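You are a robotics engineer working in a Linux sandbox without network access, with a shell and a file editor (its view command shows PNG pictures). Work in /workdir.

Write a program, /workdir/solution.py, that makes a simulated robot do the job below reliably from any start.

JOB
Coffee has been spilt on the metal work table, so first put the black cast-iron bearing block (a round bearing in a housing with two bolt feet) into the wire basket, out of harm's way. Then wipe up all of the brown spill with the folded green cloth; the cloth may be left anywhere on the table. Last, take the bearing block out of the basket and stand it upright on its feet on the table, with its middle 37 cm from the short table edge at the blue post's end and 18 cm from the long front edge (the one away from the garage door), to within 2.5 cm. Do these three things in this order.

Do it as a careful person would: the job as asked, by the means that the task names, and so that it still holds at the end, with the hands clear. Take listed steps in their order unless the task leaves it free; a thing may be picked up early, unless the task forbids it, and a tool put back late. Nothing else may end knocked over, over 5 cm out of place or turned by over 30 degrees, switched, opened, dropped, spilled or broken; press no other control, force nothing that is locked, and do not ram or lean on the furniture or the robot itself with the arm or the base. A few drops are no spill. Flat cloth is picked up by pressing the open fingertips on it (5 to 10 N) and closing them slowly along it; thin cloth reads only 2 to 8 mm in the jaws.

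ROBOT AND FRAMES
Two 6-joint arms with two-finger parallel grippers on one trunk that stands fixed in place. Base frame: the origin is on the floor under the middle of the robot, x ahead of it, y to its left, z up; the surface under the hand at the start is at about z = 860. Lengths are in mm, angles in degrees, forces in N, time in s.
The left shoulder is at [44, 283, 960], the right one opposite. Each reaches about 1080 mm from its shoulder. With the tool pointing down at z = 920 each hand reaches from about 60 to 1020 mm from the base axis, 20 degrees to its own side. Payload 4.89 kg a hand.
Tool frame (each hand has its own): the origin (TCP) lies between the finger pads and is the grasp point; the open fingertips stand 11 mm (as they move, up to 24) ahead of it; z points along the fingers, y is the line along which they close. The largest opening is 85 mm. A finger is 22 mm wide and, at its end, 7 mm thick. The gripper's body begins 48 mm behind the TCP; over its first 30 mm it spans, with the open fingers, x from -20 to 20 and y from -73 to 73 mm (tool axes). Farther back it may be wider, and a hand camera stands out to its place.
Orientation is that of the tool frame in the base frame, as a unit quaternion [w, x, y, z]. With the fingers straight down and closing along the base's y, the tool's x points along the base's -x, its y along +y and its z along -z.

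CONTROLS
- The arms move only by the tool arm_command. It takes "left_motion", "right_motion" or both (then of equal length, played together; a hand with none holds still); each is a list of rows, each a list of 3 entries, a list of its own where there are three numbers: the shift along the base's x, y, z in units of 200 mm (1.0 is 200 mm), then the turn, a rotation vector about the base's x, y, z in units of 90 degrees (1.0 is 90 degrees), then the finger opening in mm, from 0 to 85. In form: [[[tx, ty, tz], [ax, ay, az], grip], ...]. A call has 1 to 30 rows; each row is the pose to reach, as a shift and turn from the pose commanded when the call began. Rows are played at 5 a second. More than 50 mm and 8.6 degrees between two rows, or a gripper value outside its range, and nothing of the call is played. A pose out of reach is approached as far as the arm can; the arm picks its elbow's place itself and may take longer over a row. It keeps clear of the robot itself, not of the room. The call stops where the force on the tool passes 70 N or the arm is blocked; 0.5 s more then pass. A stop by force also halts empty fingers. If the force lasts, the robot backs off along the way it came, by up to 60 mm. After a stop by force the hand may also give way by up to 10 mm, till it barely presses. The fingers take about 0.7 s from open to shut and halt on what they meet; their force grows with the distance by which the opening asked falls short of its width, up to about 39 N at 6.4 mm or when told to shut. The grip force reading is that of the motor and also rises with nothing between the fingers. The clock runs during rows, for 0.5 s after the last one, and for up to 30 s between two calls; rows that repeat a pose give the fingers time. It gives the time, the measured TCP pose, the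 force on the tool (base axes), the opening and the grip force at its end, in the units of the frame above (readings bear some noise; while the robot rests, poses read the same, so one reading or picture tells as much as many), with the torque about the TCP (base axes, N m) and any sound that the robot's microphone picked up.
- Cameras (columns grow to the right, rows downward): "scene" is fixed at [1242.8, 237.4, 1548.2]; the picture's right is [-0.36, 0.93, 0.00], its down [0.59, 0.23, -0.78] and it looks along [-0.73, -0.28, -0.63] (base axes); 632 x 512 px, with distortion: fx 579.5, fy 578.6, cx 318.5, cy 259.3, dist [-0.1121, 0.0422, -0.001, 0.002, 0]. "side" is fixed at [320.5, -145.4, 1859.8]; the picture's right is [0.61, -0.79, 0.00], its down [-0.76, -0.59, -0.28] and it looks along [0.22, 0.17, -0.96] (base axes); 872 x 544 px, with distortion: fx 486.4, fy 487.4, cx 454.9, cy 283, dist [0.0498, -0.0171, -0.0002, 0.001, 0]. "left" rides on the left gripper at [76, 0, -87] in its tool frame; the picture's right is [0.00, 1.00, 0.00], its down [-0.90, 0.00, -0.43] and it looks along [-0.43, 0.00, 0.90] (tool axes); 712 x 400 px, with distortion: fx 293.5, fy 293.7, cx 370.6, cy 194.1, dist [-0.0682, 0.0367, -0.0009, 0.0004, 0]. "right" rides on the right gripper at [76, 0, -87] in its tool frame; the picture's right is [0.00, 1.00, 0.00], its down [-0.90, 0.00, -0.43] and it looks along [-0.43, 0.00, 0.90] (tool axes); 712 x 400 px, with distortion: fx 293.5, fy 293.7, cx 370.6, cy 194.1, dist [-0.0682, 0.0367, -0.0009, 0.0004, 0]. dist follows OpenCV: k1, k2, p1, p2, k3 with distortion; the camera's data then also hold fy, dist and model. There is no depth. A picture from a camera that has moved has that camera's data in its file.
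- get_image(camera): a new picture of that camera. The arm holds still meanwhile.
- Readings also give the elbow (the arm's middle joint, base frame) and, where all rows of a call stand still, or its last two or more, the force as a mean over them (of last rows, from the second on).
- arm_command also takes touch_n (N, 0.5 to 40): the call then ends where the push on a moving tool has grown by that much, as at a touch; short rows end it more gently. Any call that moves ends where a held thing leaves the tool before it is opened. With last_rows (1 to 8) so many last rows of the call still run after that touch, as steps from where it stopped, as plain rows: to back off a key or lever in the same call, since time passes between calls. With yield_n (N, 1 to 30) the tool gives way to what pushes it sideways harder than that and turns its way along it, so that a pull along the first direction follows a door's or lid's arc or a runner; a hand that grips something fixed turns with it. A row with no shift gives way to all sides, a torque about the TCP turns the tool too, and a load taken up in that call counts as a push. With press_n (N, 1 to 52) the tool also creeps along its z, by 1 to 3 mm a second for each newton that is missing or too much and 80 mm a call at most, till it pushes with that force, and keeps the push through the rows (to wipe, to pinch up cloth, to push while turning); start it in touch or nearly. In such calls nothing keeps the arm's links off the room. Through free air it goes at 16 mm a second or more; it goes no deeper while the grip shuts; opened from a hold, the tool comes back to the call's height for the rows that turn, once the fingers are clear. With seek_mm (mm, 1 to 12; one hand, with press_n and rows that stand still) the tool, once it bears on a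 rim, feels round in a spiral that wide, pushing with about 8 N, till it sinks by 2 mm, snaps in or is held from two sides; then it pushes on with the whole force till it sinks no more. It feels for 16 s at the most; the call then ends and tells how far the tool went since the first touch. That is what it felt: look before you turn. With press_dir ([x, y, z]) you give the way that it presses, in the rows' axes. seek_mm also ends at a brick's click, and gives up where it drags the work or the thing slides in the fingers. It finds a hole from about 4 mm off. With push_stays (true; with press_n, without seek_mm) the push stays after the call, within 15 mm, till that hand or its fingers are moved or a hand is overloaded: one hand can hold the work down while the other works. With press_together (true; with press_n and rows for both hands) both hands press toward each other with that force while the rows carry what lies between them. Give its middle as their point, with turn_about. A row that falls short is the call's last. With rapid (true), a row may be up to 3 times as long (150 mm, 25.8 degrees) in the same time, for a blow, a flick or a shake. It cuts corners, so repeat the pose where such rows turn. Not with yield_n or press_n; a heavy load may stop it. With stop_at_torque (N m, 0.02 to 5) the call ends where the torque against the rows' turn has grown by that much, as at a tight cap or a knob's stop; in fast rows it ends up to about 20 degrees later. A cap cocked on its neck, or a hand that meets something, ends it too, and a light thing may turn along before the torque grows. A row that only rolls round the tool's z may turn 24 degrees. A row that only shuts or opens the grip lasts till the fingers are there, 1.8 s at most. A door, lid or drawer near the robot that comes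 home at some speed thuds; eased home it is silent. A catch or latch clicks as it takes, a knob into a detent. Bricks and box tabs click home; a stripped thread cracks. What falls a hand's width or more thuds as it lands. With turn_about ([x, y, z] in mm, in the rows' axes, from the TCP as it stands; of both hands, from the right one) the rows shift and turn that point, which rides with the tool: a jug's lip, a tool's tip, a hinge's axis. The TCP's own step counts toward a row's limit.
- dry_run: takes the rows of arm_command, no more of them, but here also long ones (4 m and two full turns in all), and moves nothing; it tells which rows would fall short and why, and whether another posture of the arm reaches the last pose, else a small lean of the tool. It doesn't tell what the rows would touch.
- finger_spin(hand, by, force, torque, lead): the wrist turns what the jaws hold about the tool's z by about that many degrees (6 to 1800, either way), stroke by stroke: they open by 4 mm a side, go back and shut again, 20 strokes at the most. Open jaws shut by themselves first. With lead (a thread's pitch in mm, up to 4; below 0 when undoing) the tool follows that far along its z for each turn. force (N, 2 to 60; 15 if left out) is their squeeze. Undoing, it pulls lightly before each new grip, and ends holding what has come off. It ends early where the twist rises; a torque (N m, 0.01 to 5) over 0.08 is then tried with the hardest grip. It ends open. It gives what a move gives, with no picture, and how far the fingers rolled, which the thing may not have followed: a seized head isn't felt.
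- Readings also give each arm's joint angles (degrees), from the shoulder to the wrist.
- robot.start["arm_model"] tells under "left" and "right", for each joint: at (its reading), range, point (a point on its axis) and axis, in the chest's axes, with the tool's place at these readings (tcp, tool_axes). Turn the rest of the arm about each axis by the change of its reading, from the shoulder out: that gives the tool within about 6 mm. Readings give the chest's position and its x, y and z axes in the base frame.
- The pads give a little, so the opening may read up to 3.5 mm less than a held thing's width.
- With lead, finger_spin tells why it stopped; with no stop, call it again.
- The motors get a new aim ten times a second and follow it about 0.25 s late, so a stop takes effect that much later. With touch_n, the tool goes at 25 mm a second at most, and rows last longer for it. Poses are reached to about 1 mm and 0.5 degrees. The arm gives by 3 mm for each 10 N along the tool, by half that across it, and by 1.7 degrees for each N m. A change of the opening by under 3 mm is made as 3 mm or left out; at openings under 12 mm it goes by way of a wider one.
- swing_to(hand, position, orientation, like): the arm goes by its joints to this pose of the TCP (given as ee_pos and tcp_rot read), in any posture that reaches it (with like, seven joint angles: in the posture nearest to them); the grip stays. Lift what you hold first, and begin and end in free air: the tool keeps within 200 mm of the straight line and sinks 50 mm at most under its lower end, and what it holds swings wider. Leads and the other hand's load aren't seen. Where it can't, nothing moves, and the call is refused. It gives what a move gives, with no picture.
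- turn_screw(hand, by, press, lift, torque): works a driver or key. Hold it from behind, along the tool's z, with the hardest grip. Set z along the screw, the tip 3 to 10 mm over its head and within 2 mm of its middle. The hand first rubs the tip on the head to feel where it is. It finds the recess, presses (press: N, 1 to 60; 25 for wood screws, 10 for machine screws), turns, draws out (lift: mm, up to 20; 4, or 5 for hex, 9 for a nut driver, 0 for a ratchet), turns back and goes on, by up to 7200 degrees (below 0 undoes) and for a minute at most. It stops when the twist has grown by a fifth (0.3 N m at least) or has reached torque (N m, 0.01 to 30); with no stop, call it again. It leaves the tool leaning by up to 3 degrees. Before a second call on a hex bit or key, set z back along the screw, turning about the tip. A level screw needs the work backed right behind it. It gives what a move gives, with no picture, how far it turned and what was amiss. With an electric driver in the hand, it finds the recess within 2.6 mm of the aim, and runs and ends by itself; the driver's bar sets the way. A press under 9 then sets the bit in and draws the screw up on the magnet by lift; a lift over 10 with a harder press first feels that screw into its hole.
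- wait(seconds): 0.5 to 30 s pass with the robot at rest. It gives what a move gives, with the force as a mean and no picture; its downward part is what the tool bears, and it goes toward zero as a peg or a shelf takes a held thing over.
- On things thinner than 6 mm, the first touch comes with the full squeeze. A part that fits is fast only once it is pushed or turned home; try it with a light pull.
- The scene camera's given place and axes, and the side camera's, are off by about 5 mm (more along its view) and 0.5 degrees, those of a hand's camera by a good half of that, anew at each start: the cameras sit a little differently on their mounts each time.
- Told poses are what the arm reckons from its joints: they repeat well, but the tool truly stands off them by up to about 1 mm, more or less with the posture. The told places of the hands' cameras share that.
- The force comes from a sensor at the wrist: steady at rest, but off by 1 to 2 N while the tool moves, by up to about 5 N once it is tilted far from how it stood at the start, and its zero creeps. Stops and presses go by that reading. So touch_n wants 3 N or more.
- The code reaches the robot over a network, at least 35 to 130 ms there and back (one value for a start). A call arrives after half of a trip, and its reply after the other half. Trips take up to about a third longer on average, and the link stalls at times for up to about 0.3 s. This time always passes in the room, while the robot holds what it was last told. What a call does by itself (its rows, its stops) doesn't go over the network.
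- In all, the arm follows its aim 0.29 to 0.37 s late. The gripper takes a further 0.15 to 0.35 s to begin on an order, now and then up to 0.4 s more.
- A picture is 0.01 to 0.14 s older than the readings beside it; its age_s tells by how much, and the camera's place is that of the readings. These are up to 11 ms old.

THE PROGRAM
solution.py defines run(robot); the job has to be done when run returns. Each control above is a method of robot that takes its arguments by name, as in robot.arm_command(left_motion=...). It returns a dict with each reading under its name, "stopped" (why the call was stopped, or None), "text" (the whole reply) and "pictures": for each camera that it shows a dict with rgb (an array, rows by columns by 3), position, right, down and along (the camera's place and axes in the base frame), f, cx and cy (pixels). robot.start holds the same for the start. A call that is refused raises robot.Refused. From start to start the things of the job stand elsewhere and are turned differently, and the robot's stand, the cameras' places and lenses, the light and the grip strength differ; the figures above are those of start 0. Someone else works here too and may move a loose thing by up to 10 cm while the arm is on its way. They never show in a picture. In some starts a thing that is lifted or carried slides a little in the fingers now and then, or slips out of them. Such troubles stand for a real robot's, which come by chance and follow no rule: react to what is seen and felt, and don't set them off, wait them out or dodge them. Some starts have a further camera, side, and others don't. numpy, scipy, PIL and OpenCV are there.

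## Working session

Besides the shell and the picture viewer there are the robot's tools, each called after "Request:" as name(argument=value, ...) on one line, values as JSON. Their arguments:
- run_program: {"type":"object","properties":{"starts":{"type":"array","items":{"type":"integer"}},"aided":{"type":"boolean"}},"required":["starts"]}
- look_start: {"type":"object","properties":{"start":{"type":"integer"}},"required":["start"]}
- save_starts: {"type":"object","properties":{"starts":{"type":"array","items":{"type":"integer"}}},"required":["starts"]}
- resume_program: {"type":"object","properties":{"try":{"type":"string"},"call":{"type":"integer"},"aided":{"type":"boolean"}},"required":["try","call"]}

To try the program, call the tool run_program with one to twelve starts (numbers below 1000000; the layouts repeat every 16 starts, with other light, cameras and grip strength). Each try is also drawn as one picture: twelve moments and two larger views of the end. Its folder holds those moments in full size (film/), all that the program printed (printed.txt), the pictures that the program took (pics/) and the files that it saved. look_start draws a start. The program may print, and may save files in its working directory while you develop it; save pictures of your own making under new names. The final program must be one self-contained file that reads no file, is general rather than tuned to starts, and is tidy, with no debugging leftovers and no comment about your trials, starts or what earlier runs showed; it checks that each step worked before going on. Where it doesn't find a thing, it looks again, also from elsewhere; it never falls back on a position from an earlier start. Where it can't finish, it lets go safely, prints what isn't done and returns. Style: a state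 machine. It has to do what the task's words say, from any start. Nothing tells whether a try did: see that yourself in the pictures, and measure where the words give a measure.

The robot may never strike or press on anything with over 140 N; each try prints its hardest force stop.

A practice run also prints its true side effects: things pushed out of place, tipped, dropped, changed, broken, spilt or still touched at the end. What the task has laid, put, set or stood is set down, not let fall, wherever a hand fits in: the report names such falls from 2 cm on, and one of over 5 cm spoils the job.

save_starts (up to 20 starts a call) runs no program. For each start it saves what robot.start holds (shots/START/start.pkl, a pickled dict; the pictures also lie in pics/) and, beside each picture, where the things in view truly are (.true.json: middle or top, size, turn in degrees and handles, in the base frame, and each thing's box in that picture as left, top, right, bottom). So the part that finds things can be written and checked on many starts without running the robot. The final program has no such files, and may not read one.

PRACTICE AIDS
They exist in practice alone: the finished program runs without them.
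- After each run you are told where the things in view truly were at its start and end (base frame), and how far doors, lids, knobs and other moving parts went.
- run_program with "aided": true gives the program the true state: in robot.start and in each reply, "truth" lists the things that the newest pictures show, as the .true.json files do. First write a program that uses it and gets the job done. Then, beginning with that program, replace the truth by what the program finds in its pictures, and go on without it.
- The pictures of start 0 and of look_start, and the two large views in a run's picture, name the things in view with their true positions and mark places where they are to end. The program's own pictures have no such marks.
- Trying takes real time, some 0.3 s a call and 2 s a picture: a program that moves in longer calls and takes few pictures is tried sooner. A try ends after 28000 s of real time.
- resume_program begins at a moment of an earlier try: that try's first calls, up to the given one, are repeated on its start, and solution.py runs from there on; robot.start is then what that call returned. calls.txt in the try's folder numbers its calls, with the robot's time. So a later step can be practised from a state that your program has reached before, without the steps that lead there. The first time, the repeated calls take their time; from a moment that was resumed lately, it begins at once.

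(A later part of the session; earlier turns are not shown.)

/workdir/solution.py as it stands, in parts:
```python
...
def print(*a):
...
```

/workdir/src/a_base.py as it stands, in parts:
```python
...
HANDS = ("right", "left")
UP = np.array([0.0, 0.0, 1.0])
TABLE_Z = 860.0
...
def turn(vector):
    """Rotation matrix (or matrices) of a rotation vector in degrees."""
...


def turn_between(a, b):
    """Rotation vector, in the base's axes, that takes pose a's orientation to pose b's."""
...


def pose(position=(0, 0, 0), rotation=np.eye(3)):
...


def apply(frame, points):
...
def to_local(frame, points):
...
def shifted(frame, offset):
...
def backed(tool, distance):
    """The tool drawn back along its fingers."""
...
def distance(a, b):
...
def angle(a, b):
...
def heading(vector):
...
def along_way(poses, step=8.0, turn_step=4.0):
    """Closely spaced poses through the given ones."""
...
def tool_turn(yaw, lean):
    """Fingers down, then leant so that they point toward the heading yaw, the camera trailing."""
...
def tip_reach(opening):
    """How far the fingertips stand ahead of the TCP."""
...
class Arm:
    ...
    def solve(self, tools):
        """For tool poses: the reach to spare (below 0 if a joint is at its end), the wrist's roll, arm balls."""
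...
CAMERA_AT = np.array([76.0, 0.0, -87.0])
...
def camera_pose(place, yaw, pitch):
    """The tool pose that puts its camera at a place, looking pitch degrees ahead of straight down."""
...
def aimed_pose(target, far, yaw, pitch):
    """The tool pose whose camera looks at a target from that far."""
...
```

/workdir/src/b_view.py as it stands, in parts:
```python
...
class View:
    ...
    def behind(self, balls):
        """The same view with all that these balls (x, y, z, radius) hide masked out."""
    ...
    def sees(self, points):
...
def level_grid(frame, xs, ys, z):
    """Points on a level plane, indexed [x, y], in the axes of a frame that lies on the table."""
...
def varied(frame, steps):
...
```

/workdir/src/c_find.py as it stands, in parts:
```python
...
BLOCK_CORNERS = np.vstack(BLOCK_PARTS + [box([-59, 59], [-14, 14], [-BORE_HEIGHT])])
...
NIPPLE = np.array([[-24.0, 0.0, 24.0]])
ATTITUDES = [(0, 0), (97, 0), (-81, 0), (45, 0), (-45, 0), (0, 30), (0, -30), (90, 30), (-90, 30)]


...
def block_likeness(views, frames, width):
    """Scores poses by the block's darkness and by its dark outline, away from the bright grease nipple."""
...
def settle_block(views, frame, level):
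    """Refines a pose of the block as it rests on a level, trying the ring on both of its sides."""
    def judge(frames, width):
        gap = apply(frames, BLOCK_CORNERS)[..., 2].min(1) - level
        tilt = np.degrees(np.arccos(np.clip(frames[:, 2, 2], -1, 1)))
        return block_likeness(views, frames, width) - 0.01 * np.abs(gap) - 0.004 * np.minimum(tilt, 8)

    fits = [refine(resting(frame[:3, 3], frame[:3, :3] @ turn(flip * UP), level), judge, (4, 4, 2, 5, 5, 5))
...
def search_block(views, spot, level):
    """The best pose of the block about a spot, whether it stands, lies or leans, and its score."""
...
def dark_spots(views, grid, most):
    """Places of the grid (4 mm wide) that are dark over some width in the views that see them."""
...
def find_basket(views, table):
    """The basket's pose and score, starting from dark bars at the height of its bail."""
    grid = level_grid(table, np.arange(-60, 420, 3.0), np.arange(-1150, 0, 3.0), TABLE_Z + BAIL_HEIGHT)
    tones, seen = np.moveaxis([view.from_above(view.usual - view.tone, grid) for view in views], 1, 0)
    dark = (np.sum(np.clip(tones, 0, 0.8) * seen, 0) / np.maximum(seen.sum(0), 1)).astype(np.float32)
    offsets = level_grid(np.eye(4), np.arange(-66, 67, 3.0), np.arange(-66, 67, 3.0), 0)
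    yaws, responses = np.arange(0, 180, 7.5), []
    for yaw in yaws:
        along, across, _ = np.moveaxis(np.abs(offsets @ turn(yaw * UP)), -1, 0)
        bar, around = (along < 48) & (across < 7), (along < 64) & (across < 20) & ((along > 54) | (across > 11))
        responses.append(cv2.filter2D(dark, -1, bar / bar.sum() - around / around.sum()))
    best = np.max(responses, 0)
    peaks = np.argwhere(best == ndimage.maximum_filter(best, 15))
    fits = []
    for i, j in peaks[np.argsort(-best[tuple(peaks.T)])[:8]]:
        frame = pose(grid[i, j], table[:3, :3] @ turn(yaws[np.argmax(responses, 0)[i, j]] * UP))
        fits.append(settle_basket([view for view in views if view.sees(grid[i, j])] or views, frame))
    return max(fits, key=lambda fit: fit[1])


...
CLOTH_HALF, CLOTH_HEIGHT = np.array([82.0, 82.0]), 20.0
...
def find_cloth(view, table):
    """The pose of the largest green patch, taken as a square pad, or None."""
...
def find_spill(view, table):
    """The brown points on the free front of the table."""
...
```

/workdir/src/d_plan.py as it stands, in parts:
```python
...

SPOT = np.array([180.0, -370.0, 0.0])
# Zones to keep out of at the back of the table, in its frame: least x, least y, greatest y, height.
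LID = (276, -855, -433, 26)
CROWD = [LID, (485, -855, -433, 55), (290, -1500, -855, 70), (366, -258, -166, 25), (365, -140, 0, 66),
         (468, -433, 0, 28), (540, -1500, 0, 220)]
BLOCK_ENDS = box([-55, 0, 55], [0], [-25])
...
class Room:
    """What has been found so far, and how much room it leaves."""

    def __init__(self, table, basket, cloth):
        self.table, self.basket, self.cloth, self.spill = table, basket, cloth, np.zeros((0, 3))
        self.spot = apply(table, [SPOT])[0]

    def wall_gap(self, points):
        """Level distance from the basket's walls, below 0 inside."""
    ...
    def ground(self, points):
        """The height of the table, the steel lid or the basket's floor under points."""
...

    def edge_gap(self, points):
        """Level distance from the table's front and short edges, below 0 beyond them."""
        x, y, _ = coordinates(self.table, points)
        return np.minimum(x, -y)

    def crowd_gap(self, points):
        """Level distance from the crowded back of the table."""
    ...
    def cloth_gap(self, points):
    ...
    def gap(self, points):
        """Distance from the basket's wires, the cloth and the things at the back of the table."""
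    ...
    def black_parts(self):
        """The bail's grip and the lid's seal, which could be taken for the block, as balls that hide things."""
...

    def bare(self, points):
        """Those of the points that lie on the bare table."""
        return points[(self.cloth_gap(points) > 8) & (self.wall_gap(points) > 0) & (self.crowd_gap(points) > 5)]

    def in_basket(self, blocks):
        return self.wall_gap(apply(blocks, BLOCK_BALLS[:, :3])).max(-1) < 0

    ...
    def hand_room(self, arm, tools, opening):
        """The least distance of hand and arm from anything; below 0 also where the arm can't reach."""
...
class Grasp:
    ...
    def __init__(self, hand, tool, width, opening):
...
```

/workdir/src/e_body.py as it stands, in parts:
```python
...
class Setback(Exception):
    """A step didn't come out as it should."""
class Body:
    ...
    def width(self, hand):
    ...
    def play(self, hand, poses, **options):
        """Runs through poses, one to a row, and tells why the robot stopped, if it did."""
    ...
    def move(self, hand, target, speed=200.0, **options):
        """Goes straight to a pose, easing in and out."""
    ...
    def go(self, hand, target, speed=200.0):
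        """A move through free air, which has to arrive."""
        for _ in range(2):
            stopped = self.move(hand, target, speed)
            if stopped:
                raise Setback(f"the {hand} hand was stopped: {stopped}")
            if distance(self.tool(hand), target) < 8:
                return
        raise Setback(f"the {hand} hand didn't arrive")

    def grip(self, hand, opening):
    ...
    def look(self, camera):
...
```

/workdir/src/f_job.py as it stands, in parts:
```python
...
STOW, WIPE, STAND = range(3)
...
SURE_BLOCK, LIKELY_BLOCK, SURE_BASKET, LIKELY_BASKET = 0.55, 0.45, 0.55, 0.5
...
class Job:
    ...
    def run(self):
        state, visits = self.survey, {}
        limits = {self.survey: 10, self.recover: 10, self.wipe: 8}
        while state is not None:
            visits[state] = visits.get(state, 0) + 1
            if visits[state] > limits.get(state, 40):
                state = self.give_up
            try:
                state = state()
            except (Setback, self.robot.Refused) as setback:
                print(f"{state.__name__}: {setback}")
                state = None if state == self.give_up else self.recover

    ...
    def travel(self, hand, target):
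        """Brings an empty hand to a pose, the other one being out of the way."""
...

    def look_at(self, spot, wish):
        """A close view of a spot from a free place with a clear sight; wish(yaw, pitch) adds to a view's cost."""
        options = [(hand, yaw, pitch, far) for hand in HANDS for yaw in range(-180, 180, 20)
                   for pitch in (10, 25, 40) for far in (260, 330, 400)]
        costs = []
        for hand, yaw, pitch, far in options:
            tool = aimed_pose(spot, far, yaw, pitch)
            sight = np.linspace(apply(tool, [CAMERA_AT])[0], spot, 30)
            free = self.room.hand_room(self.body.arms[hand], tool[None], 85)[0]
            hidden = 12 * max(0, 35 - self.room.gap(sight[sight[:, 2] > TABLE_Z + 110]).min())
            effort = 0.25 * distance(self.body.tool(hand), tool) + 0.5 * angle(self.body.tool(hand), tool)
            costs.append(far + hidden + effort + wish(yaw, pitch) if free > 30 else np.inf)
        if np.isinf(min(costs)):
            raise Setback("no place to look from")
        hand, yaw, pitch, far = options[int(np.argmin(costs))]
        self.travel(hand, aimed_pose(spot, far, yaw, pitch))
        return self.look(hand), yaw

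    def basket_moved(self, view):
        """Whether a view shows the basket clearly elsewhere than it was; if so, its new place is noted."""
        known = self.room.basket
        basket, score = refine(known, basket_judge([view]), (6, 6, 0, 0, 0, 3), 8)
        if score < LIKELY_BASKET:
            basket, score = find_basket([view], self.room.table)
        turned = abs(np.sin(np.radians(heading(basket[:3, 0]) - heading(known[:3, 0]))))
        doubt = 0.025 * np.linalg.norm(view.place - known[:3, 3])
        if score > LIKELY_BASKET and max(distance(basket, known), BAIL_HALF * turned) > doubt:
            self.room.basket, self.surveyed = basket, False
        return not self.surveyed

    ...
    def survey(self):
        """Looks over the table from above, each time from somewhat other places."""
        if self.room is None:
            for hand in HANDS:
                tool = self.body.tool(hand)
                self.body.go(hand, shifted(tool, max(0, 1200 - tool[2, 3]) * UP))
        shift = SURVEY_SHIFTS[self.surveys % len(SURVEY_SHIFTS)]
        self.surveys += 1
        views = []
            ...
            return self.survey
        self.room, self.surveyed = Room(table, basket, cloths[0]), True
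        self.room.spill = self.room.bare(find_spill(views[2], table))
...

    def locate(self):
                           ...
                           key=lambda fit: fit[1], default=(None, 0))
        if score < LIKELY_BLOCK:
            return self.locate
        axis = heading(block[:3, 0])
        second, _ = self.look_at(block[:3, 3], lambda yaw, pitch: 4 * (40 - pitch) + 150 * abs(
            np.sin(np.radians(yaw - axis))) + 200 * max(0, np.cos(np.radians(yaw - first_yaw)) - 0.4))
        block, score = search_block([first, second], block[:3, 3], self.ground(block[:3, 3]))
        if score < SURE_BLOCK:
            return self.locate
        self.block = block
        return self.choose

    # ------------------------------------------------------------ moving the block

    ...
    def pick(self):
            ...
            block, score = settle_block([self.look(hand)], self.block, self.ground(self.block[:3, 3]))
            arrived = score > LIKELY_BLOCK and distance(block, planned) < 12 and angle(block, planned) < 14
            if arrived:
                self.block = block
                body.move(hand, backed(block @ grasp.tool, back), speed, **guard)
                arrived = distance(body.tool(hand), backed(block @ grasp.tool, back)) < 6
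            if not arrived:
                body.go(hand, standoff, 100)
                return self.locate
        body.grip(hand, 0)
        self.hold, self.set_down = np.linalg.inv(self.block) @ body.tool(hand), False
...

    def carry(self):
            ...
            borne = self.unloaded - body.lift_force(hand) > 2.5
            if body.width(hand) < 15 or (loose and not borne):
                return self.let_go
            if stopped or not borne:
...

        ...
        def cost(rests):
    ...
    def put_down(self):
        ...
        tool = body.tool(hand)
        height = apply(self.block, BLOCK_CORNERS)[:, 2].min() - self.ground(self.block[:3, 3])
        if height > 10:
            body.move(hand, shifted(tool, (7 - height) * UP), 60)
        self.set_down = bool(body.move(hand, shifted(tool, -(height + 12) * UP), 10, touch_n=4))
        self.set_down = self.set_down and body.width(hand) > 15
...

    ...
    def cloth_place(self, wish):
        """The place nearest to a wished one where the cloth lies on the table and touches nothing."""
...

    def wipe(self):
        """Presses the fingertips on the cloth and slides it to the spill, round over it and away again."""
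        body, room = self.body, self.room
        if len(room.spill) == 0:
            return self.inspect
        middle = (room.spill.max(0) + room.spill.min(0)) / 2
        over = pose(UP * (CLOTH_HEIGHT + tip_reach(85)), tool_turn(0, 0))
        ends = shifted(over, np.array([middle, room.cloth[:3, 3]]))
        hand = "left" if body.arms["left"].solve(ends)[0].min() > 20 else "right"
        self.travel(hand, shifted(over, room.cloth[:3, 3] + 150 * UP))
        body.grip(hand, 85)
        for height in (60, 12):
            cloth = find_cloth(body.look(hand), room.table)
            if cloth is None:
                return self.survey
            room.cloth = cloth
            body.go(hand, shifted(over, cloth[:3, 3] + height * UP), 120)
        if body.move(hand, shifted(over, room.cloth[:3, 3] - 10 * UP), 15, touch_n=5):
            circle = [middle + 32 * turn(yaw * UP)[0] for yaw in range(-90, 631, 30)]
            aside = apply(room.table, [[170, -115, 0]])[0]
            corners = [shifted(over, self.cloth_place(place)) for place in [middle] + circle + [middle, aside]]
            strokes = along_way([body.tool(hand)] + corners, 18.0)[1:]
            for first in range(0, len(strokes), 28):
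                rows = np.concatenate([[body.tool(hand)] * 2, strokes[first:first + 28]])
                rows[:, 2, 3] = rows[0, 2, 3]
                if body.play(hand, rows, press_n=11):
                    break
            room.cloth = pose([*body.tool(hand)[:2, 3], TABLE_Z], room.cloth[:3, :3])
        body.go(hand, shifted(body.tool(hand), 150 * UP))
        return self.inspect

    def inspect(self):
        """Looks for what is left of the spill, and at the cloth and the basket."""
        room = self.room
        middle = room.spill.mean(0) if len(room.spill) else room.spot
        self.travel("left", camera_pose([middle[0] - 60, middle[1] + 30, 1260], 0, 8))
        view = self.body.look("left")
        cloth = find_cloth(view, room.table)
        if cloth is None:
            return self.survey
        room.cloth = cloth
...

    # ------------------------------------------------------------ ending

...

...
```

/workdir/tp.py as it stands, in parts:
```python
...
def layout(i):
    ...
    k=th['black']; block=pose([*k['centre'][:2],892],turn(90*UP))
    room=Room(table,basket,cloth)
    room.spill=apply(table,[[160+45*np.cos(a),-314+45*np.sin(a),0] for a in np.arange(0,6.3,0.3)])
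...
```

```bash
cd /workdir && python3 - <<'P'
import re
def sub(f,a,b,n=1):
    s=open(f).read(); assert s.count(a)>=1,(f,a); assert n!=1 or s.count(a)==1,(f,a,s.count(a)); open(f,'w').write(s.replace(a,b))
F='src/f_job.py'; C='src/c_find.py'; D='src/d_plan.py'; E='src/e_body.py'
# finder
sub(C,'''        tilt = np.degrees(np.arccos(np.clip(frames[:, 2, 2], -1, 1)))
        return block_likeness(views, frames, width) - 0.01 * np.abs(gap) - 0.004 * np.minimum(tilt, 8)
''','''        tilt = np.degrees(np.arccos(np.clip((frames[:, 2, :3] @ STABLE_UPS.T).max(1), -1, 1)))
        return block_likeness(views, frames, width) - 0.01 * np.abs(gap) - 0.008 * np.minimum(tilt, 8)
''')
sub(C,'''ATTITUDES = [(0, 0), (97, 0), (-81, 0), (45, 0), (-45, 0), (0, 30), (0, -30), (90, 30), (-90, 30)]
''','''# Roll and pitch: on its feet, on its plain face, on its ring, then leaning against something.
ATTITUDES = [(0, 0), (97, 0), (-81, 0), (45, 0), (-45, 0), (0, 30), (0, -30), (90, 30), (-90, 30)]
STABLE_UPS = np.array([turn([roll, 0, 0])[2] for roll, _ in ATTITUDES[:3]])
''')
sub(C,'np.arange(-60, 420, 3.0), np.arange(-1150, 0, 3.0)','np.arange(-60, 300, 3.0), np.arange(-1150, -200, 3.0)')
sub(C,'[:8]]:','[:12]]:')
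sub(D,'(468, -433, 0, 28)','(472, -433, 0, 28)')
sub(D,'''    def __init__(self, table, basket, cloth):
        self.table, self.basket, self.cloth, self.spill = table, basket, cloth, np.zeros((0, 3))
''','''    def __init__(self, table, basket, cloth, spill):
        self.table, self.basket, self.cloth, self.spill = table, basket, cloth, spill
''')
sub(D,'''    def bare(self, points):
        """Those of the points that lie on the bare table."""
        return points[(self.cloth_gap(points) > 8) & (self.wall_gap(points) > 0) & (self.crowd_gap(points) > 5)]
''','''    def note_spill(self, brown):
        """The spill is now the brown seen on the bare table, and what the cloth hides of the former one."""
        bare = (self.cloth_gap(brown) > 8) & (self.wall_gap(brown) > 0) & (self.crowd_gap(brown) > 5)
        self.spill = np.vstack([brown[bare], self.spill[self.cloth_gap(self.spill) <= 8]])
''')
sub(E,'''            if stopped:
                raise Setback(f"the {hand} hand was stopped: {stopped}")''','''            if stopped and "left the tool" not in stopped:
                raise Setback(f"the {hand} hand was stopped: {stopped}")''')
sub(F,'limits = {self.survey: 10, self.recover: 10, self.wipe: 8}','limits = {self.survey: 14, self.recover: 10, self.wipe: 12}')
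s=open(F).read()
a=s.index('    def look_at('); b=s.index('    def basket_moved')
s=s[:a]+'''    def look_at(self, spot, wish):
        """A close view of a spot from a free place with a clear sight, or None; wish(yaw, pitch) adds to its cost."""
        options = [(hand, yaw, pitch, far) for hand in HANDS for yaw in range(-180, 180, 20)
                   for pitch in (10, 25, 40) for far in (260, 330, 400)]
        costs = []
        for hand, yaw, pitch, far in options:
            tool = aimed_pose(spot, far, yaw, pitch)
            sight = np.linspace(apply(tool, [CAMERA_AT])[0], spot, 30)
            free = self.room.hand_room(self.body.arms[hand], tool[None], 85)[0]
            hidden = 12 * max(0, 35 - self.room.gap(sight[sight[:, 2] > TABLE_Z + 110]).min())
            effort = 0.25 * distance(self.body.tool(hand), tool) + 0.5 * angle(self.body.tool(hand), tool)
            costs.append(far + hidden + effort + wish(yaw, pitch) if free > 30 else np.inf)
        if np.isinf(min(costs)):
            return None
        hand, yaw, pitch, far = options[int(np.argmin(costs))]
        self.travel(hand, aimed_pose(spot, far, yaw, pitch))
        return self.look(hand)

'''+s[b:]
a=s.index('        self.room, self.surveyed = Room('); b=s.index('    # ------------------------------------------------------------ moving the block')
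s=s[:a]+'''        room = Room(table, basket, cloths[0], np.zeros((0, 3)) if self.room is None else self.room.spill)
        room.note_spill(find_spill(views[2], table))
        if self.room is None and len(room.spill) == 0:
            return self.survey
        self.room, self.surveyed = room, True
        views = [view.behind(room.black_parts()) for view in views]
        grid = level_grid(table, np.arange(0, 560, 4.0), np.arange(-1000, 0, 4.0), TABLE_Z + 25)
        fits = [search_block([view for view in views if view.sees(dark)] or views, dark, self.ground(dark))
                for dark in dark_spots(views, grid, 8)]
        self.hints = self.hints[:1] + [fit[0][:3, 3] for fit in sorted(fits, key=lambda fit: -fit[1])[:3]]
        return self.wipe if self.task == WIPE or (self.task == STAND and room.cloth_in_way()) else self.locate

    def locate(self):
        """Looks closely, from two sides, where the block is thought to be."""
        if not self.hints:
            return self.survey
        spot = self.hints.pop(0)
        first = self.look_at(spot, lambda yaw, pitch: 2 * abs(pitch - 25))
        if first is None:
            return self.locate
        steps = np.arange(-160, 161, 4.0)
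        darks = dark_spots([first], level_grid(pose(spot), steps, steps, TABLE_Z + 25), 4)
        block, score = max((search_block([first], dark, self.ground(dark)) for dark in darks),
                           key=lambda fit: fit[1], default=(None, 0))
        if score < LIKELY_BLOCK:
            return self.locate
        axis, former = heading(block[:3, 0]), heading(first.axes[2])
        second = self.look_at(block[:3, 3], lambda yaw, pitch: 4 * (40 - pitch) + 150 * abs(
            np.sin(np.radians(yaw - axis))) + 200 * max(0, np.cos(np.radians(yaw - former)) - 0.4))
        if second is None:
            return self.locate
        block, score = search_block([first, second], block[:3, 3], self.ground(block[:3, 3]))
        if score < SURE_BLOCK:
            return self.locate
        self.block = block
        return self.choose

'''+s[b:]
a=s.index('    def wipe(self):'); b=s.index('    # ------------------------------------------------------------ ending')
s=s[:a]+'''    def wipe(self):
        """Presses the fingertips on the cloth and slides it to the spill, round over it and out of the way."""
        body, room = self.body, self.room
        places = [apply(room.table, [CLOTH_REST])[0]]
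        if len(room.spill):
            middle = (room.spill.max(0) + room.spill.min(0)) / 2
            places = [middle] + [middle + 32 * turn(yaw * UP)[0] for yaw in range(-90, 631, 30)] + [middle] + places
        over = pose(UP * (CLOTH_HEIGHT + tip_reach(85)), tool_turn(0, 0))
        spare = body.arms["left"].solve(shifted(over, np.array(places + [room.cloth[:3, 3]])))[0]
        hand = "left" if spare.min() > 20 else "right"
        self.travel(hand, shifted(over, room.cloth[:3, 3] + 150 * UP))
        body.grip(hand, 85)
        for height in (60, 12):
            cloth = find_cloth(body.look(hand), room.table)
            if cloth is None:
                return self.survey
            room.cloth = cloth
            body.go(hand, shifted(over, cloth[:3, 3] + height * UP), 120)
        if body.move(hand, shifted(over, room.cloth[:3, 3] - 10 * UP), 15, touch_n=5):
            strokes = along_way([body.tool(hand)] + [shifted(over, self.cloth_place(place)) for place in places], 18.0)
            for first in range(1, len(strokes), 7):
                rows = np.concatenate([[body.tool(hand)] * (2 if first == 1 else 1), strokes[first:first + 7]])
                rows[:, 2, 3] = rows[0, 2, 3]
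                stopped = body.play(hand, rows, press_n=11)
                if stopped or body.tool(hand)[2, 3] < TABLE_Z + over[2, 3] - 0.7 * CLOTH_HEIGHT:
                    break
        body.go(hand, shifted(body.tool(hand), 150 * UP))
        return self.inspect

    def inspect(self):
        """Looks for what is left of the spill, and at the cloth and the basket."""
        room = self.room
        middle = room.spill.mean(0) if len(room.spill) else room.spot
        self.travel("left", camera_pose([middle[0] - 60, middle[1] + 30, 1260], 0, 8))
        view = self.body.look("left")
        cloth = find_cloth(view, room.table)
        if cloth is None:
            return self.survey
        room.cloth = cloth
        room.note_spill(find_spill(view, room.table))
        if len(room.spill) or room.cloth_in_way():
            return self.wipe
        self.task = STAND
        return self.survey if self.basket_moved(self.body.look("right")) else self.locate

'''+s[b:]
open(F,'w').write(s)
sub(D,'''    def in_basket(self, blocks):''','''    def cloth_in_way(self):
        return self.cloth_gap(self.spot) < 90

    def in_basket(self, blocks):''')
sub(D,'''SPOT = np.array([180.0, -370.0, 0.0])
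''','''# In the table's frame: where the block is to stand, and where the cloth is left.
SPOT, CLOTH_REST = (180, -370, 0), (170, -115, 0)
''')
sub(D,'''    def edge_gap(self, points):''','''    def height(self, block):
        """How far the block's lowest point is above what is under it."""
        return float(apply(block, BLOCK_CORNERS)[:, 2].min() - self.ground(block[:3, 3]))

    def edge_gap(self, points):''')
sub(F,'''            if body.width(hand) < 15 or (loose and not borne):
''','''            if body.width(hand) < 15 or (not borne and (loose or self.room.height(self.block) < 22)):
''')
sub(F,'''        height = apply(self.block, BLOCK_CORNERS)[:, 2].min() - self.ground(self.block[:3, 3])
''','''        height = self.room.height(self.block)
''')
sub(F,'-(height + 12) * UP','-(height + 22) * UP')
sub(F,'''            arrived = score > LIKELY_BLOCK and distance(block, planned) < 12 and angle(block, planned) < 14
            if arrived:
                self.block = block
                body.move(hand, backed(block @ grasp.tool, back), speed, **guard)
                arrived = distance(body.tool(hand), backed(block @ grasp.tool, back)) < 6
            if not arrived:
                body.go(hand, standoff, 100)
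                return self.locate
''','''            if score < LIKELY_BLOCK:
                body.go(hand, standoff, 100)
                return self.locate
            self.block, aim = block, backed(block @ grasp.tool, back)
            if distance(block, planned) > 12 or angle(block, planned) > 14:
                body.go(hand, standoff, 100)
                return self.choose if score > 0.7 else self.locate
            body.move(hand, aim, speed, **guard)
            if distance(body.tool(hand), aim) > 6:
                body.go(hand, standoff, 100)
                return self.locate
''')
sub('tp.py','Room(table,basket,cloth)','Room(table,basket,cloth,None)')
P
./build.sh dev; cat cal.py | head -40; python3 summ.py 011
```

```text
exec(open('tv.py').read())
import sys
D=[]
for r in sorted(glob.glob('runs/012_*')):
    r=r.split('/')[1]; cnt={}
    for n in range(min(60,len(glob.glob('runs/%s/L*.pkl'%r)))):
        d=pickle.load(open('runs/%s/L%03d.pkl'%(r,n),'rb')); t=d['truth'].get('black')
        if t is None or 'pillow' not in t['name'] or t['tilt']>0 or d['block'] is None or d['state'] not in('pick','carry','let_go','locate') or d['room'] is None: continue
        if np.linalg.norm(d['pic']['position']-t['centre'])>330 or np.linalg.norm(d['block'][:3,3]-t['centre'])>15: continue
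        cnt[d['state']]=cnt.get(d['state'],0)+1
        if cnt[d['state']]>3: continue
        v=L(r,n); v=v.behind(v.room.black_parts()); del v.colour,v.pale,v.calm,v.rgb,v.pic; v.d['pic']=None
        F=pose(np.array(t['centre'],float)-[0,0,1],turn(t['yaw']*UP))
        if F[:3,0]@d['block'][:3,0]<0: F=F@pose(rotation=turn(180*UP))
        D.append((r,n,v,F))
print(len(D))
P=dict(sole=-32,top=-19,end=61.5,cx=59,hw=16,ew=12.5,R=29,cz=0,y0=-10.5,y1=9.5,rr=11,ry=19.5,rz=0,nx=38)
def model(P):
    global BLOCK_PARTS
    zs=[P['sole'],P['top']]
    BLOCK_PARTS=[np.vstack([box([s*P['nx'],s*P['cx']],[-P['hw'],P['hw']],zs),box([s*29],[-10.5,10.5],zs),box([s*P['end']],[-P['ew'],P['ew']],zs)]) for s in(-1,1)]
    BLOCK_PARTS+=[np.vstack([drum(P['R'],[P['y0'],P['y1']])+P['cz']*UP,box([-35,35],[P['y0'],P['y1']],[P['sole'],-20])]),drum(P['rr'],[0,P['ry']])+P['rz']*UP]
def score(P):
    model(P); return np.mean([block_likeness([v],F[None],2.0)[0] for r,n,v,F in D])
if __name__=='__main__':
  best=score(P); print(best)
  for step in (1.0,1.0,0.5):
    for k in P:
        for sg in (1,-1):
            while True:
                Q=dict(P); Q[k]+=sg*step; s=score(Q)
                if s>best+3e-4: best,P=s,Q
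                else: break
    print(round(best,3),P)
011_start0 |SLcp>R>dgcp>gLc!SLc!SLc!SLc!SLc!SLc!SLc!SLc!SLc!SLc!X min settle 0.35 held 0.68 bask 0.76 choose: found no way to move the block choose: found no way to move the block choose: found no way to move the block choose: found no way to move the block choose: found no way to move the block choose: found no way to move the block
011_start1 |SLcp>gSLcp>dgc|Wi|LcpSLcpSSLcpSLcpSSLcp>R>dgcpSLcp>dgcF min settle 0.68 held 0.69 bask 0.59
011_start5 |SLcp>R>R>R>R>R>R>R>dgcp>R>R>dgc!SLc!SLc!SLc!SLc!SLc!SLc!SLc!SLc!SLc!X min settle 0.69 held 0.61 bask 0.81 choose: found no way to move the block choose: found no way to move the block choose: found no way to move the block choose: found no way to move the block choose: found no way to move the block choose: found no way to move the block
011_start6 |SLcp>g!SLc!SLc!SLc!SLc!SLc!SLc!SLc!SLc!SLc!X min settle 0.67 held 0.73 bask 0.74 let_go: the left hand didn't arrive (None) choose: found no way to move the block choose: found no way to move the block choose: found no way to move the block choose: found no way to move the block choose: found no way to move the block
```

```bash
cd /workdir && cat > ev.py <<'P'
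exec(open('cal.py').read().split("P=dict")[0])
E=[]
for r,n,v,F in D:
    if v.d['state']=='carry': continue
    G=varied(F,np.array([3,-3,1,2,-2,4.]))
    b,s=settle_block([v],G,float(v.room.ground(F[:3,3])))
    t=turn_between(F,b); E.append([*np.abs(b[:3,3]-F[:3,3]),np.hypot(t[0],t[1]),abs(t[2]),s])
E=np.array(E); print(len(E),'median',np.median(E,0).round(2),'max',E.max(0).round(2),'min score',E[:,5].min().round(2))
P
time python3 ev.py; time python3 tp.py 2 6 10 | cut -c1-220
```

```text
78
54 median [0.79 0.77 0.65 0.54 0.9  0.81] max [  4.41   3.27   3.48   5.3  179.34   0.93] min score 0.66
2 basket [ 130. -624.] 90 table [490. 414.]
     left acc 10 hand 11 block 14 edge 82 (434,-352,15|-90) (370,-352,15|-45) (226,-384,15|0) (162,-400,15|-30) (114,-400,15|-75) (82,-432,96|-75) (82,-464,96|-75) (82,-512,96|-45) (114,-560,96|-15) (130,-576,73|-15) (13
     left acc 21 hand 11 block 14 edge 82 (130,-624,29|-15) (130,-576,73|-15) (114,-560,96|-15) (82,-512,96|-45) (82,-464,96|-75) (82,-432,96|-75) (114,-400,15|-75) (180,-370,15|-75)
     ok 2 5 s
6 basket [  96. -603.] 4 table [490. 364.]
     left acc 10 hand 11 block 15 edge 96 (431,-354,15|-86) (398,-341,15|-86) (254,-351,15|-86) (163,-421,15|-131) (132,-440,96|-131) (143,-599,96|-101) (96,-603,29|-101)
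     left acc 21 hand 11 block 18 edge 96 (96,-603,29|-101) (143,-599,96|-101) (133,-456,96|-116) (180,-370,15|-131)
     ok 2 5 s
10 basket [ 112. -623.] 82 table [440. 364.]
     right acc 13 hand 13 block 10 edge 119 (425,-343,15|96) (294,-357,29|141) (220,-541,96|126) (134,-577,96|156) (118,-575,29|156)
     right acc 23 hand 13 block 10 edge 119 (118,-575,29|156) (134,-577,96|156) (220,-541,96|126) (227,-493,96|111) (233,-446,51|111) (180,-370,15|126)
     ok 2 5 s
real	0m7.144s
user	0m5.913s
sys	0m0.797s

real	0m15.550s
user	0m14.165s
sys	0m1.121s
```

```bash
cd /workdir && cat >> ev.py <<'P'
D2=[d for d in D if d[2].d['state']!='carry']
for (r,n,v,F),e in zip(D2,E):
    if e[4]>10 or e[3]>3 or e[:3].max()>3: print(r,n,v.d['state'],e.round(2),'cam in block',to_local(F,v.place).round())
P
python3 ev.py
```

```text
78
54 median [0.79 0.77 0.65 0.54 0.9  0.81] max [  4.41   3.27   3.48   5.3  179.34   0.93] min score 0.66
012_start0 17 locate [1.67 0.36 1.55 5.3  0.71 0.78] cam in block [ -6. 163. 198.]
012_start34 10 locate [  1.83   0.94   0.53   1.24 179.34   0.83] cam in block [   0. -170.  201.]
012_start34 11 locate [  0.63   1.93   0.23   0.63 178.76   0.7 ] cam in block [-146.  -87.  201.]
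012_start34 12 pick [0.98 3.27 0.84 0.91 2.76 0.82] cam in block [205.  10. 127.]
012_start42 33 let_go [3.95 1.42 0.52 0.4  0.21 0.71] cam in block [204.   4. 124.]
012_start43 31 locate [4.41 0.17 3.06 0.68 0.96 0.84] cam in block [-144.   72.  198.]
012_start5 33 locate [0.49 0.48 3.48 0.17 0.14 0.91] cam in block [-165.   23.  203.]
```

Request:
run_program(starts=[0,5,48,49,50,51,52,53,55,56], aided=true)

```text
start 0: the program ran to its end; ended at 259 s after 135 calls; force stops 0; side effects: none; picture: runs/013_start0/film.png
truly, at the start (base frame, mm): black pillow block bearing middle [873.0, 13.0, 893.0], turned -90.0 degrees; wire parts basket top [549.0, -279.0, 874.0], turned -167.0 degrees; folded cleaning cloth middle [631.0, 254.0, 870.0], turned 94.0 degrees; table front strip top [575.0, -420.0, 860.0], turned -90.0 degrees; wire parts basket middle [549.0, -279.0, 960.0], turned -167.0 degrees; split coupling cover middle [860.0, 276.0, 892.0], turned -90.0 degrees; dark v-belt sheave middle [855.0, 152.0, 872.0], turned -90.0 degrees
truly, at the end (base frame, mm): black pillow block bearing middle [621.0, -4.0, 893.0], turned -77.0 degrees; wire parts basket top [549.0, -279.0, 874.0], turned -167.0 degrees; folded cleaning cloth middle [691.0, 209.0, 870.0], turned 103.0 degrees; table front strip top [575.0, -420.0, 860.0], turned -90.0 degrees
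truly, parts that move: bearing inner ring turns from 0 (shut) to 360 (open) degrees: 0 at the start, -49.3 to 0 on the way, -49.3 at the end; long puller jaw turns from -4 (shut) to 45 (open) degrees: -0 at the start, -0 to -0 on the way, -0 at the end; short puller jaw turns from -4 (shut) to 45 (open) degrees: -0 at the start, -0 to -0 on the way, -0 at the end; puller forcing screw turns from 0 (shut) to 6912 (open) degrees: 1440 at the start, 1440 to 1440 on the way, 1440 at the end; puller screw point slides from 0 (shut) to 24 (open) mm: 5 at the start, 5 to 5 on the way, 5 at the end
Done.

start 5: the program ran to its end; ended at 281 s after 146 calls; force stops 1, the hardest at 70 N; side effects: none; picture: runs/013_start5/film.png
truly, at the start (base frame, mm): black pillow block bearing middle [804.0, 53.0, 893.0], turned -90.0 degrees; wire parts basket top [520.0, -210.0, 874.0], turned 0.0 degrees; folded cleaning cloth middle [463.0, 286.0, 870.0], turned -179.0 degrees; table front strip top [525.0, -370.0, 860.0], turned -90.0 degrees; wire parts basket middle [520.0, -210.0, 960.0], turned 0.0 degrees; dark v-belt sheave middle [804.0, 202.0, 872.0], turned -90.0 degrees; split coupling cover middle [810.0, 326.0, 892.0], turned -90.0 degrees; bearing inner ring middle [802.0, 53.0, 892.0], turned to 0.0 degrees (shut 0.0, open 360.0); polished stepped shaft middle [872.0, 177.0, 873.0], turned -90.0 degrees
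truly, at the end (base frame, mm): black pillow block bearing middle [572.0, 40.0, 893.0], turned -149.0 degrees; wire parts basket top [520.0, -210.0, 874.0], turned 0.0 degrees; folded cleaning cloth middle [563.0, 301.0, 870.0], turned -179.0 degrees; table front strip top [525.0, -370.0, 860.0], turned -90.0 degrees
truly, parts that move: bearing inner ring turns from 0 (shut) to 360 (open) degrees: 0 at the start, -2.2 to 0.3 on the way, -1.3 at the end; long puller jaw turns from -4 (shut) to 45 (open) degrees: -0 at the start, -0 to -0 on the way, -0 at the end; short puller jaw turns from -4 (shut) to 45 (open) degrees: -0 at the start, -0 to -0 on the way, -0 at the end; puller forcing screw turns from 0 (shut) to 6912 (open) degrees: 1440 at the start, 1440 to 1440 on the way, 1440 at the end; puller screw point slides from 0 (shut) to 24 (open) mm: 5 at the start, 5 to 5 on the way, 5 at the end
Done.

start 48: the program ran to its end; ended at 205 s after 104 calls; force stops 0; side effects: none; picture: runs/013_start48/film.png
truly, at the start (base frame, mm): black pillow block bearing middle [873.0, 13.0, 893.0], turned -90.0 degrees; wire parts basket top [549.0, -279.0, 874.0], turned -167.0 degrees; folded cleaning cloth middle [631.0, 254.0, 870.0], turned 94.0 degrees; table front strip top [575.0, -420.0, 860.0], turned -90.0 degrees; wire parts basket middle [549.0, -279.0, 960.0], turned -167.0 degrees; split coupling cover middle [860.0, 276.0, 892.0], turned -90.0 degrees; dark v-belt sheave middle [855.0, 152.0, 872.0], turned -90.0 degrees; bearing inner ring middle [871.0, 13.0, 892.0], turned to 0.0 degrees (shut 0.0, open 360.0); polished stepped shaft middle [922.0, 126.0, 873.0], turned -90.0 degrees
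truly, at the end (base frame, mm): black pillow block bearing middle [621.0, -4.0, 893.0], turned -153.0 degrees; wire parts basket top [549.0, -279.0, 874.0], turned -167.0 degrees; folded cleaning cloth middle [584.0, 216.0, 870.0], turned 92.0 degrees; table front strip top [575.0, -420.0, 860.0], turned -90.0 degrees
truly, parts that move: bearing inner ring turns from 0 (shut) to 360 (open) degrees: 0 at the start, -0.1 to 0.4 on the way, 0.3 at the end; long puller jaw turns from -4 (shut) to 45 (open) degrees: -0 at the start, -0 to -0 on the way, -0 at the end; short puller jaw turns from -4 (shut) to 45 (open) degrees: -0 at the start, -0 to -0 on the way, -0 at the end; puller forcing screw turns from 0 (shut) to 6912 (open) degrees: 1440 at the start, 1440 to 1440 on the way, 1440 at the end; puller screw point slides from 0 (shut) to 24 (open) mm: 5 at the start, 5 to 5 on the way, 5 at the end
Done.

start 49: the program ran to its end; ended at 199 s after 109 calls; force stops 0; side effects: none; picture: runs/013_start49/film.png
truly, at the start (base frame, mm): black pillow block bearing middle [855.0, 14.0, 893.0], turned -90.0 degrees; wire parts basket top [570.0, -260.0, 874.0], turned 0.0 degrees; folded cleaning cloth middle [592.0, 235.0, 870.0], turned 128.0 degrees; table front strip top [575.0, -420.0, 860.0], turned -90.0 degrees; wire parts basket middle [570.0, -260.0, 960.0], turned 0.0 degrees; split coupling cover middle [860.0, 276.0, 892.0], turned -90.0 degrees
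truly, at the end (base frame, mm): black pillow block bearing middle [622.0, -8.0, 893.0], turned -75.0 degrees; wire parts basket top [570.0, -260.0, 874.0], turned 0.0 degrees; folded cleaning cloth middle [614.0, 254.0, 870.0], turned 128.0 degrees; table front strip top [575.0, -420.0, 860.0], turned -90.0 degrees
truly, parts that move: bearing inner ring turns from 0 (shut) to 360 (open) degrees: 0 at the start, -1.5 to 0.1 on the way, -1.5 at the end; long puller jaw turns from -4 (shut) to 45 (open) degrees: -0 at the start, -0 to -0 on the way, -0 at the end; short puller jaw turns from -4 (shut) to 45 (open) degrees: -0 at the start, -0 to -0 on the way, -0 at the end; puller forcing screw turns from 0 (shut) to 6912 (open) degrees: 1440 at the start, 1440 to 1440 on the way, 1440 at the end; puller screw point slides from 0 (shut) to 24 (open) mm: 5 at the start, 5 to 5 on the way, 5 at the end
Done.

start 50: the program ran to its end; ended at 180 s after 106 calls; force stops 0; side effects: none; picture: runs/013_start50/film.png
truly, at the start (base frame, mm): black pillow block bearing middle [923.0, 63.0, 893.0], turned -90.0 degrees; wire parts basket top [620.0, -210.0, 874.0], turned 0.0 degrees; folded cleaning cloth middle [665.0, 301.0, 870.0], turned -14.0 degrees; table front strip top [625.0, -370.0, 860.0], turned -90.0 degrees; wire parts basket middle [620.0, -210.0, 960.0], turned 0.0 degrees
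truly, at the end (base frame, mm): black pillow block bearing middle [669.0, 44.0, 893.0], turned -75.0 degrees; wire parts basket top [620.0, -210.0, 874.0], turned 0.0 degrees; folded cleaning cloth middle [660.0, 299.0, 870.0], turned -15.0 degrees; table front strip top [625.0, -370.0, 860.0], turned -90.0 degrees
truly, parts that move: bearing inner ring turns from 0 (shut) to 360 (open) degrees: 0 at the start, -21.2 to 0 on the way, -21.2 at the end; long puller jaw turns from -4 (shut) to 45 (open) degrees: -0 at the start, -0 to -0 on the way, -0 at the end; short puller jaw turns from -4 (shut) to 45 (open) degrees: -0 at the start, -0 to -0 on the way, -0 at the end; puller forcing screw turns from 0 (shut) to 6912 (open) degrees: 1440 at the start, 1440 to 1440 on the way, 1440 at the end; puller screw point slides from 0 (shut) to 24 (open) mm: 5 at the start, 5 to 5 on the way, 5 at the end
Done.

start 51: the program ran to its end; ended at 367 s after 178 calls; force stops 0; side effects: none; picture: runs/013_start51/film.png
truly, at the start (base frame, mm): black pillow block bearing middle [923.0, 13.0, 893.0], turned -90.0 degrees; wire parts basket top [601.0, -245.0, 874.0], turned -63.0 degrees; folded cleaning cloth middle [711.0, 227.0, 870.0], turned 143.0 degrees; table front strip top [625.0, -420.0, 860.0], turned -90.0 degrees; wire parts basket middle [601.0, -245.0, 960.0], turned -63.0 degrees
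truly, at the end (base frame, mm): black pillow block bearing middle [673.0, -7.0, 893.0], turned -18.0 degrees; wire parts basket top [601.0, -245.0, 874.0], turned -63.0 degrees; folded cleaning cloth middle [668.0, 249.0, 870.0], turned 144.0 degrees; table front strip top [625.0, -420.0, 860.0], turned -90.0 degrees
truly, parts that move: bearing inner ring turns from 0 (shut) to 360 (open) degrees: 0 at the start, -17.5 to 0.1 on the way, -16.4 at the end; long puller jaw turns from -4 (shut) to 45 (open) degrees: -0 at the start, -0 to -0 on the way, -0 at the end; short puller jaw turns from -4 (shut) to 45 (open) degrees: -0 at the start, -0 to -0 on the way, -0 at the end; puller forcing screw turns from 0 (shut) to 6912 (open) degrees: 1440 at the start, 1440 to 1440 on the way, 1440 at the end; puller screw point slides from 0 (shut) to 24 (open) mm: 5 at the start, 5 to 5 on the way, 5 at the end
Done.

start 52: the program ran to its end; ended at 413 s after 225 calls; force stops 0; side effects: none; picture: runs/013_start52/film.png
truly, at the start (base frame, mm): black pillow block bearing middle [807.0, -18.0, 893.0], turned -90.0 degrees; wire parts basket top [506.0, -307.0, 874.0], turned -85.0 degrees; folded cleaning cloth middle [577.0, 215.0, 870.0], turned -77.0 degrees; table front strip top [525.0, -470.0, 860.0], turned -90.0 degrees; wire parts basket middle [506.0, -307.0, 960.0], turned -85.0 degrees; split coupling cover middle [810.0, 226.0, 892.0], turned -90.0 degrees; dark v-belt sheave middle [804.0, 102.0, 872.0], turned -90.0 degrees; steel spur gear middle [725.0, -605.0, 874.0], turned -90.0 degrees; bearing inner ring middle [805.0, -18.0, 892.0], turned to 0.0 degrees (shut 0.0, open 360.0); polished stepped shaft middle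 [872.0, 77.0, 873.0], turned -90.0 degrees; scrubbing brush middle [815.0, -615.0, 877.0], turned -8.0 degrees; stainless tank lid middle [950.0, -332.0, 891.0], turned -90.0 degrees
truly, at the end (base frame, mm): black pillow block bearing middle [506.0, -300.0, 907.0], turned -84.0 degrees; wire parts basket top [506.0, -307.0, 874.0], turned -85.0 degrees; folded cleaning cloth middle [553.0, 148.0, 870.0], turned -79.0 degrees; table front strip top [525.0, -470.0, 860.0], turned -90.0 degrees; wire parts basket middle [506.0, -307.0, 960.0], turned -85.0 degrees
truly, parts that move: bearing inner ring turns from 0 (shut) to 360 (open) degrees: 0 at the start, -0.1 to 0.3 on the way, 0.1 at the end; long puller jaw turns from -4 (shut) to 45 (open) degrees: -0 at the start, -0 to -0 on the way, -0 at the end; short puller jaw turns from -4 (shut) to 45 (open) degrees: -0 at the start, -0 to -0 on the way, -0 at the end; puller forcing screw turns from 0 (shut) to 6912 (open) degrees: 1440 at the start, 1440 to 1440 on the way, 1440 at the end; puller screw point slides from 0 (shut) to 24 (open) mm: 5 at the start, 5 to 5 on the way, 5 at the end
Not done: wipe up the spill; stand the bearing block on its spot

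start 53: the program ran to its end; ended at 184 s after 102 calls; force stops 0; side effects: none; picture: runs/013_start53/film.png
truly, at the start (base frame, mm): black pillow block bearing middle [804.0, 53.0, 893.0], turned -90.0 degrees; wire parts basket top [520.0, -210.0, 874.0], turned 0.0 degrees; folded cleaning cloth middle [463.0, 286.0, 870.0], turned -179.0 degrees; table front strip top [525.0, -370.0, 860.0], turned -90.0 degrees; wire parts basket middle [520.0, -210.0, 960.0], turned 0.0 degrees; split coupling cover middle [810.0, 326.0, 892.0], turned -90.0 degrees; dark v-belt sheave middle [805.0, 202.0, 872.0], turned -90.0 degrees; polished stepped shaft middle [872.0, 176.0, 873.0], turned -90.0 degrees; bearing inner ring middle [802.0, 53.0, 892.0], turned to 0.0 degrees (shut 0.0, open 360.0)
truly, at the end (base frame, mm): black pillow block bearing middle [570.0, 45.0, 893.0], turned -150.0 degrees; wire parts basket top [520.0, -210.0, 874.0], turned 0.0 degrees; folded cleaning cloth middle [553.0, 285.0, 870.0], turned -177.0 degrees; table front strip top [525.0, -370.0, 860.0], turned -90.0 degrees
truly, parts that move: bearing inner ring turns from 0 (shut) to 360 (open) degrees: 0 at the start, -0.1 to 0.2 on the way, 0.1 at the end; long puller jaw turns from -4 (shut) to 45 (open) degrees: -0 at the start, -0 to -0 on the way, -0 at the end; short puller jaw turns from -4 (shut) to 45 (open) degrees: -0 at the start, -0 to -0 on the way, -0 at the end; puller forcing screw turns from 0 (shut) to 6912 (open) degrees: 1440 at the start, 1440 to 1440 on the way, 1440 at the end; puller screw point slides from 0 (shut) to 24 (open) mm: 5 at the start, 5 to 5 on the way, 5 at the end
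Done.

start 55: the program ran to its end; ended at 406 s after 221 calls; force stops 1, the hardest at 70 N; side effects: none; picture: runs/013_start55/film.png
truly, at the start (base frame, mm): black pillow block bearing middle [873.0, 63.0, 893.0], turned -90.0 degrees; wire parts basket top [541.0, -201.0, 874.0], turned -24.0 degrees; folded cleaning cloth middle [567.0, 279.0, 870.0], turned 130.0 degrees; table front strip top [575.0, -370.0, 860.0], turned -90.0 degrees; wire parts basket middle [541.0, -201.0, 960.0], turned -24.0 degrees; split coupling cover middle [860.0, 326.0, 892.0], turned -90.0 degrees; dark v-belt sheave middle [854.0, 202.0, 872.0], turned -90.0 degrees; polished stepped shaft middle [922.0, 177.0, 873.0], turned -90.0 degrees; bearing inner ring middle [871.0, 63.0, 892.0], turned to 0.0 degrees (shut 0.0, open 360.0); long puller jaw middle [978.0, 185.0, 868.0], turned to -0.0 degrees (shut -4.0, open 45.0)
truly, at the end (base frame, mm): black pillow block bearing middle [542.0, -205.0, 907.0], turned -24.0 degrees; wire parts basket top [541.0, -201.0, 874.0], turned -24.0 degrees; folded cleaning cloth middle [613.0, 221.0, 870.0], turned 128.0 degrees; table front strip top [575.0, -370.0, 860.0], turned -90.0 degrees
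truly, parts that move: bearing inner ring turns from 0 (shut) to 360 (open) degrees: 0 at the start, -0.3 to 0 on the way, 0 at the end; long puller jaw turns from -4 (shut) to 45 (open) degrees: -0 at the start, -0 to -0 on the way, -0 at the end; short puller jaw turns from -4 (shut) to 45 (open) degrees: -0 at the start, -0 to -0 on the way, -0 at the end; puller forcing screw turns from 0 (shut) to 6912 (open) degrees: 1440 at the start, 1440 to 1440 on the way, 1440 at the end; puller screw point slides from 0 (shut) to 24 (open) mm: 5 at the start, 5 to 5 on the way, 5 at the end
Not done: wipe up the spill; stand the bearing block on its spot

start 56: the program ran to its end; ended at 226 s after 130 calls; force stops 0; side effects: none; picture: runs/013_start56/film.png
truly, at the start (base frame, mm): black pillow block bearing middle [855.0, -22.0, 893.0], turned -90.0 degrees; wire parts basket top [570.0, -310.0, 874.0], turned 0.0 degrees; folded cleaning cloth middle [545.0, 227.0, 870.0], turned -175.0 degrees; table front strip top [575.0, -470.0, 860.0], turned -90.0 degrees; wire parts basket middle [570.0, -310.0, 960.0], turned 0.0 degrees; split coupling cover middle [860.0, 226.0, 892.0], turned -90.0 degrees; dark v-belt sheave middle [855.0, 102.0, 872.0], turned -90.0 degrees; bearing inner ring middle [853.0, -22.0, 892.0], turned to 0.0 degrees (shut 0.0, open 360.0)
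truly, at the end (base frame, mm): black pillow block bearing middle [621.0, -53.0, 893.0], turned -75.0 degrees; wire parts basket top [570.0, -310.0, 874.0], turned 0.0 degrees; folded cleaning cloth middle [611.0, 182.0, 870.0], turned -175.0 degrees; table front strip top [575.0, -470.0, 860.0], turned -90.0 degrees
truly, parts that move: bearing inner ring turns from 0 (shut) to 360 (open) degrees: 0 at the start, -28.8 to 0.1 on the way, -28.8 at the end; long puller jaw turns from -4 (shut) to 45 (open) degrees: -0 at the start, -0 to -0 on the way, -0 at the end; short puller jaw turns from -4 (shut) to 45 (open) degrees: -0 at the start, -0 to -0 on the way, -0 at the end; puller forcing screw turns from 0 (shut) to 6912 (open) degrees: 1440 at the start, 1440 to 1440 on the way, 1440 at the end; puller screw point slides from 0 (shut) to 24 (open) mm: 5 at the start, 5 to 5 on the way, 5 at the end
Done.
```

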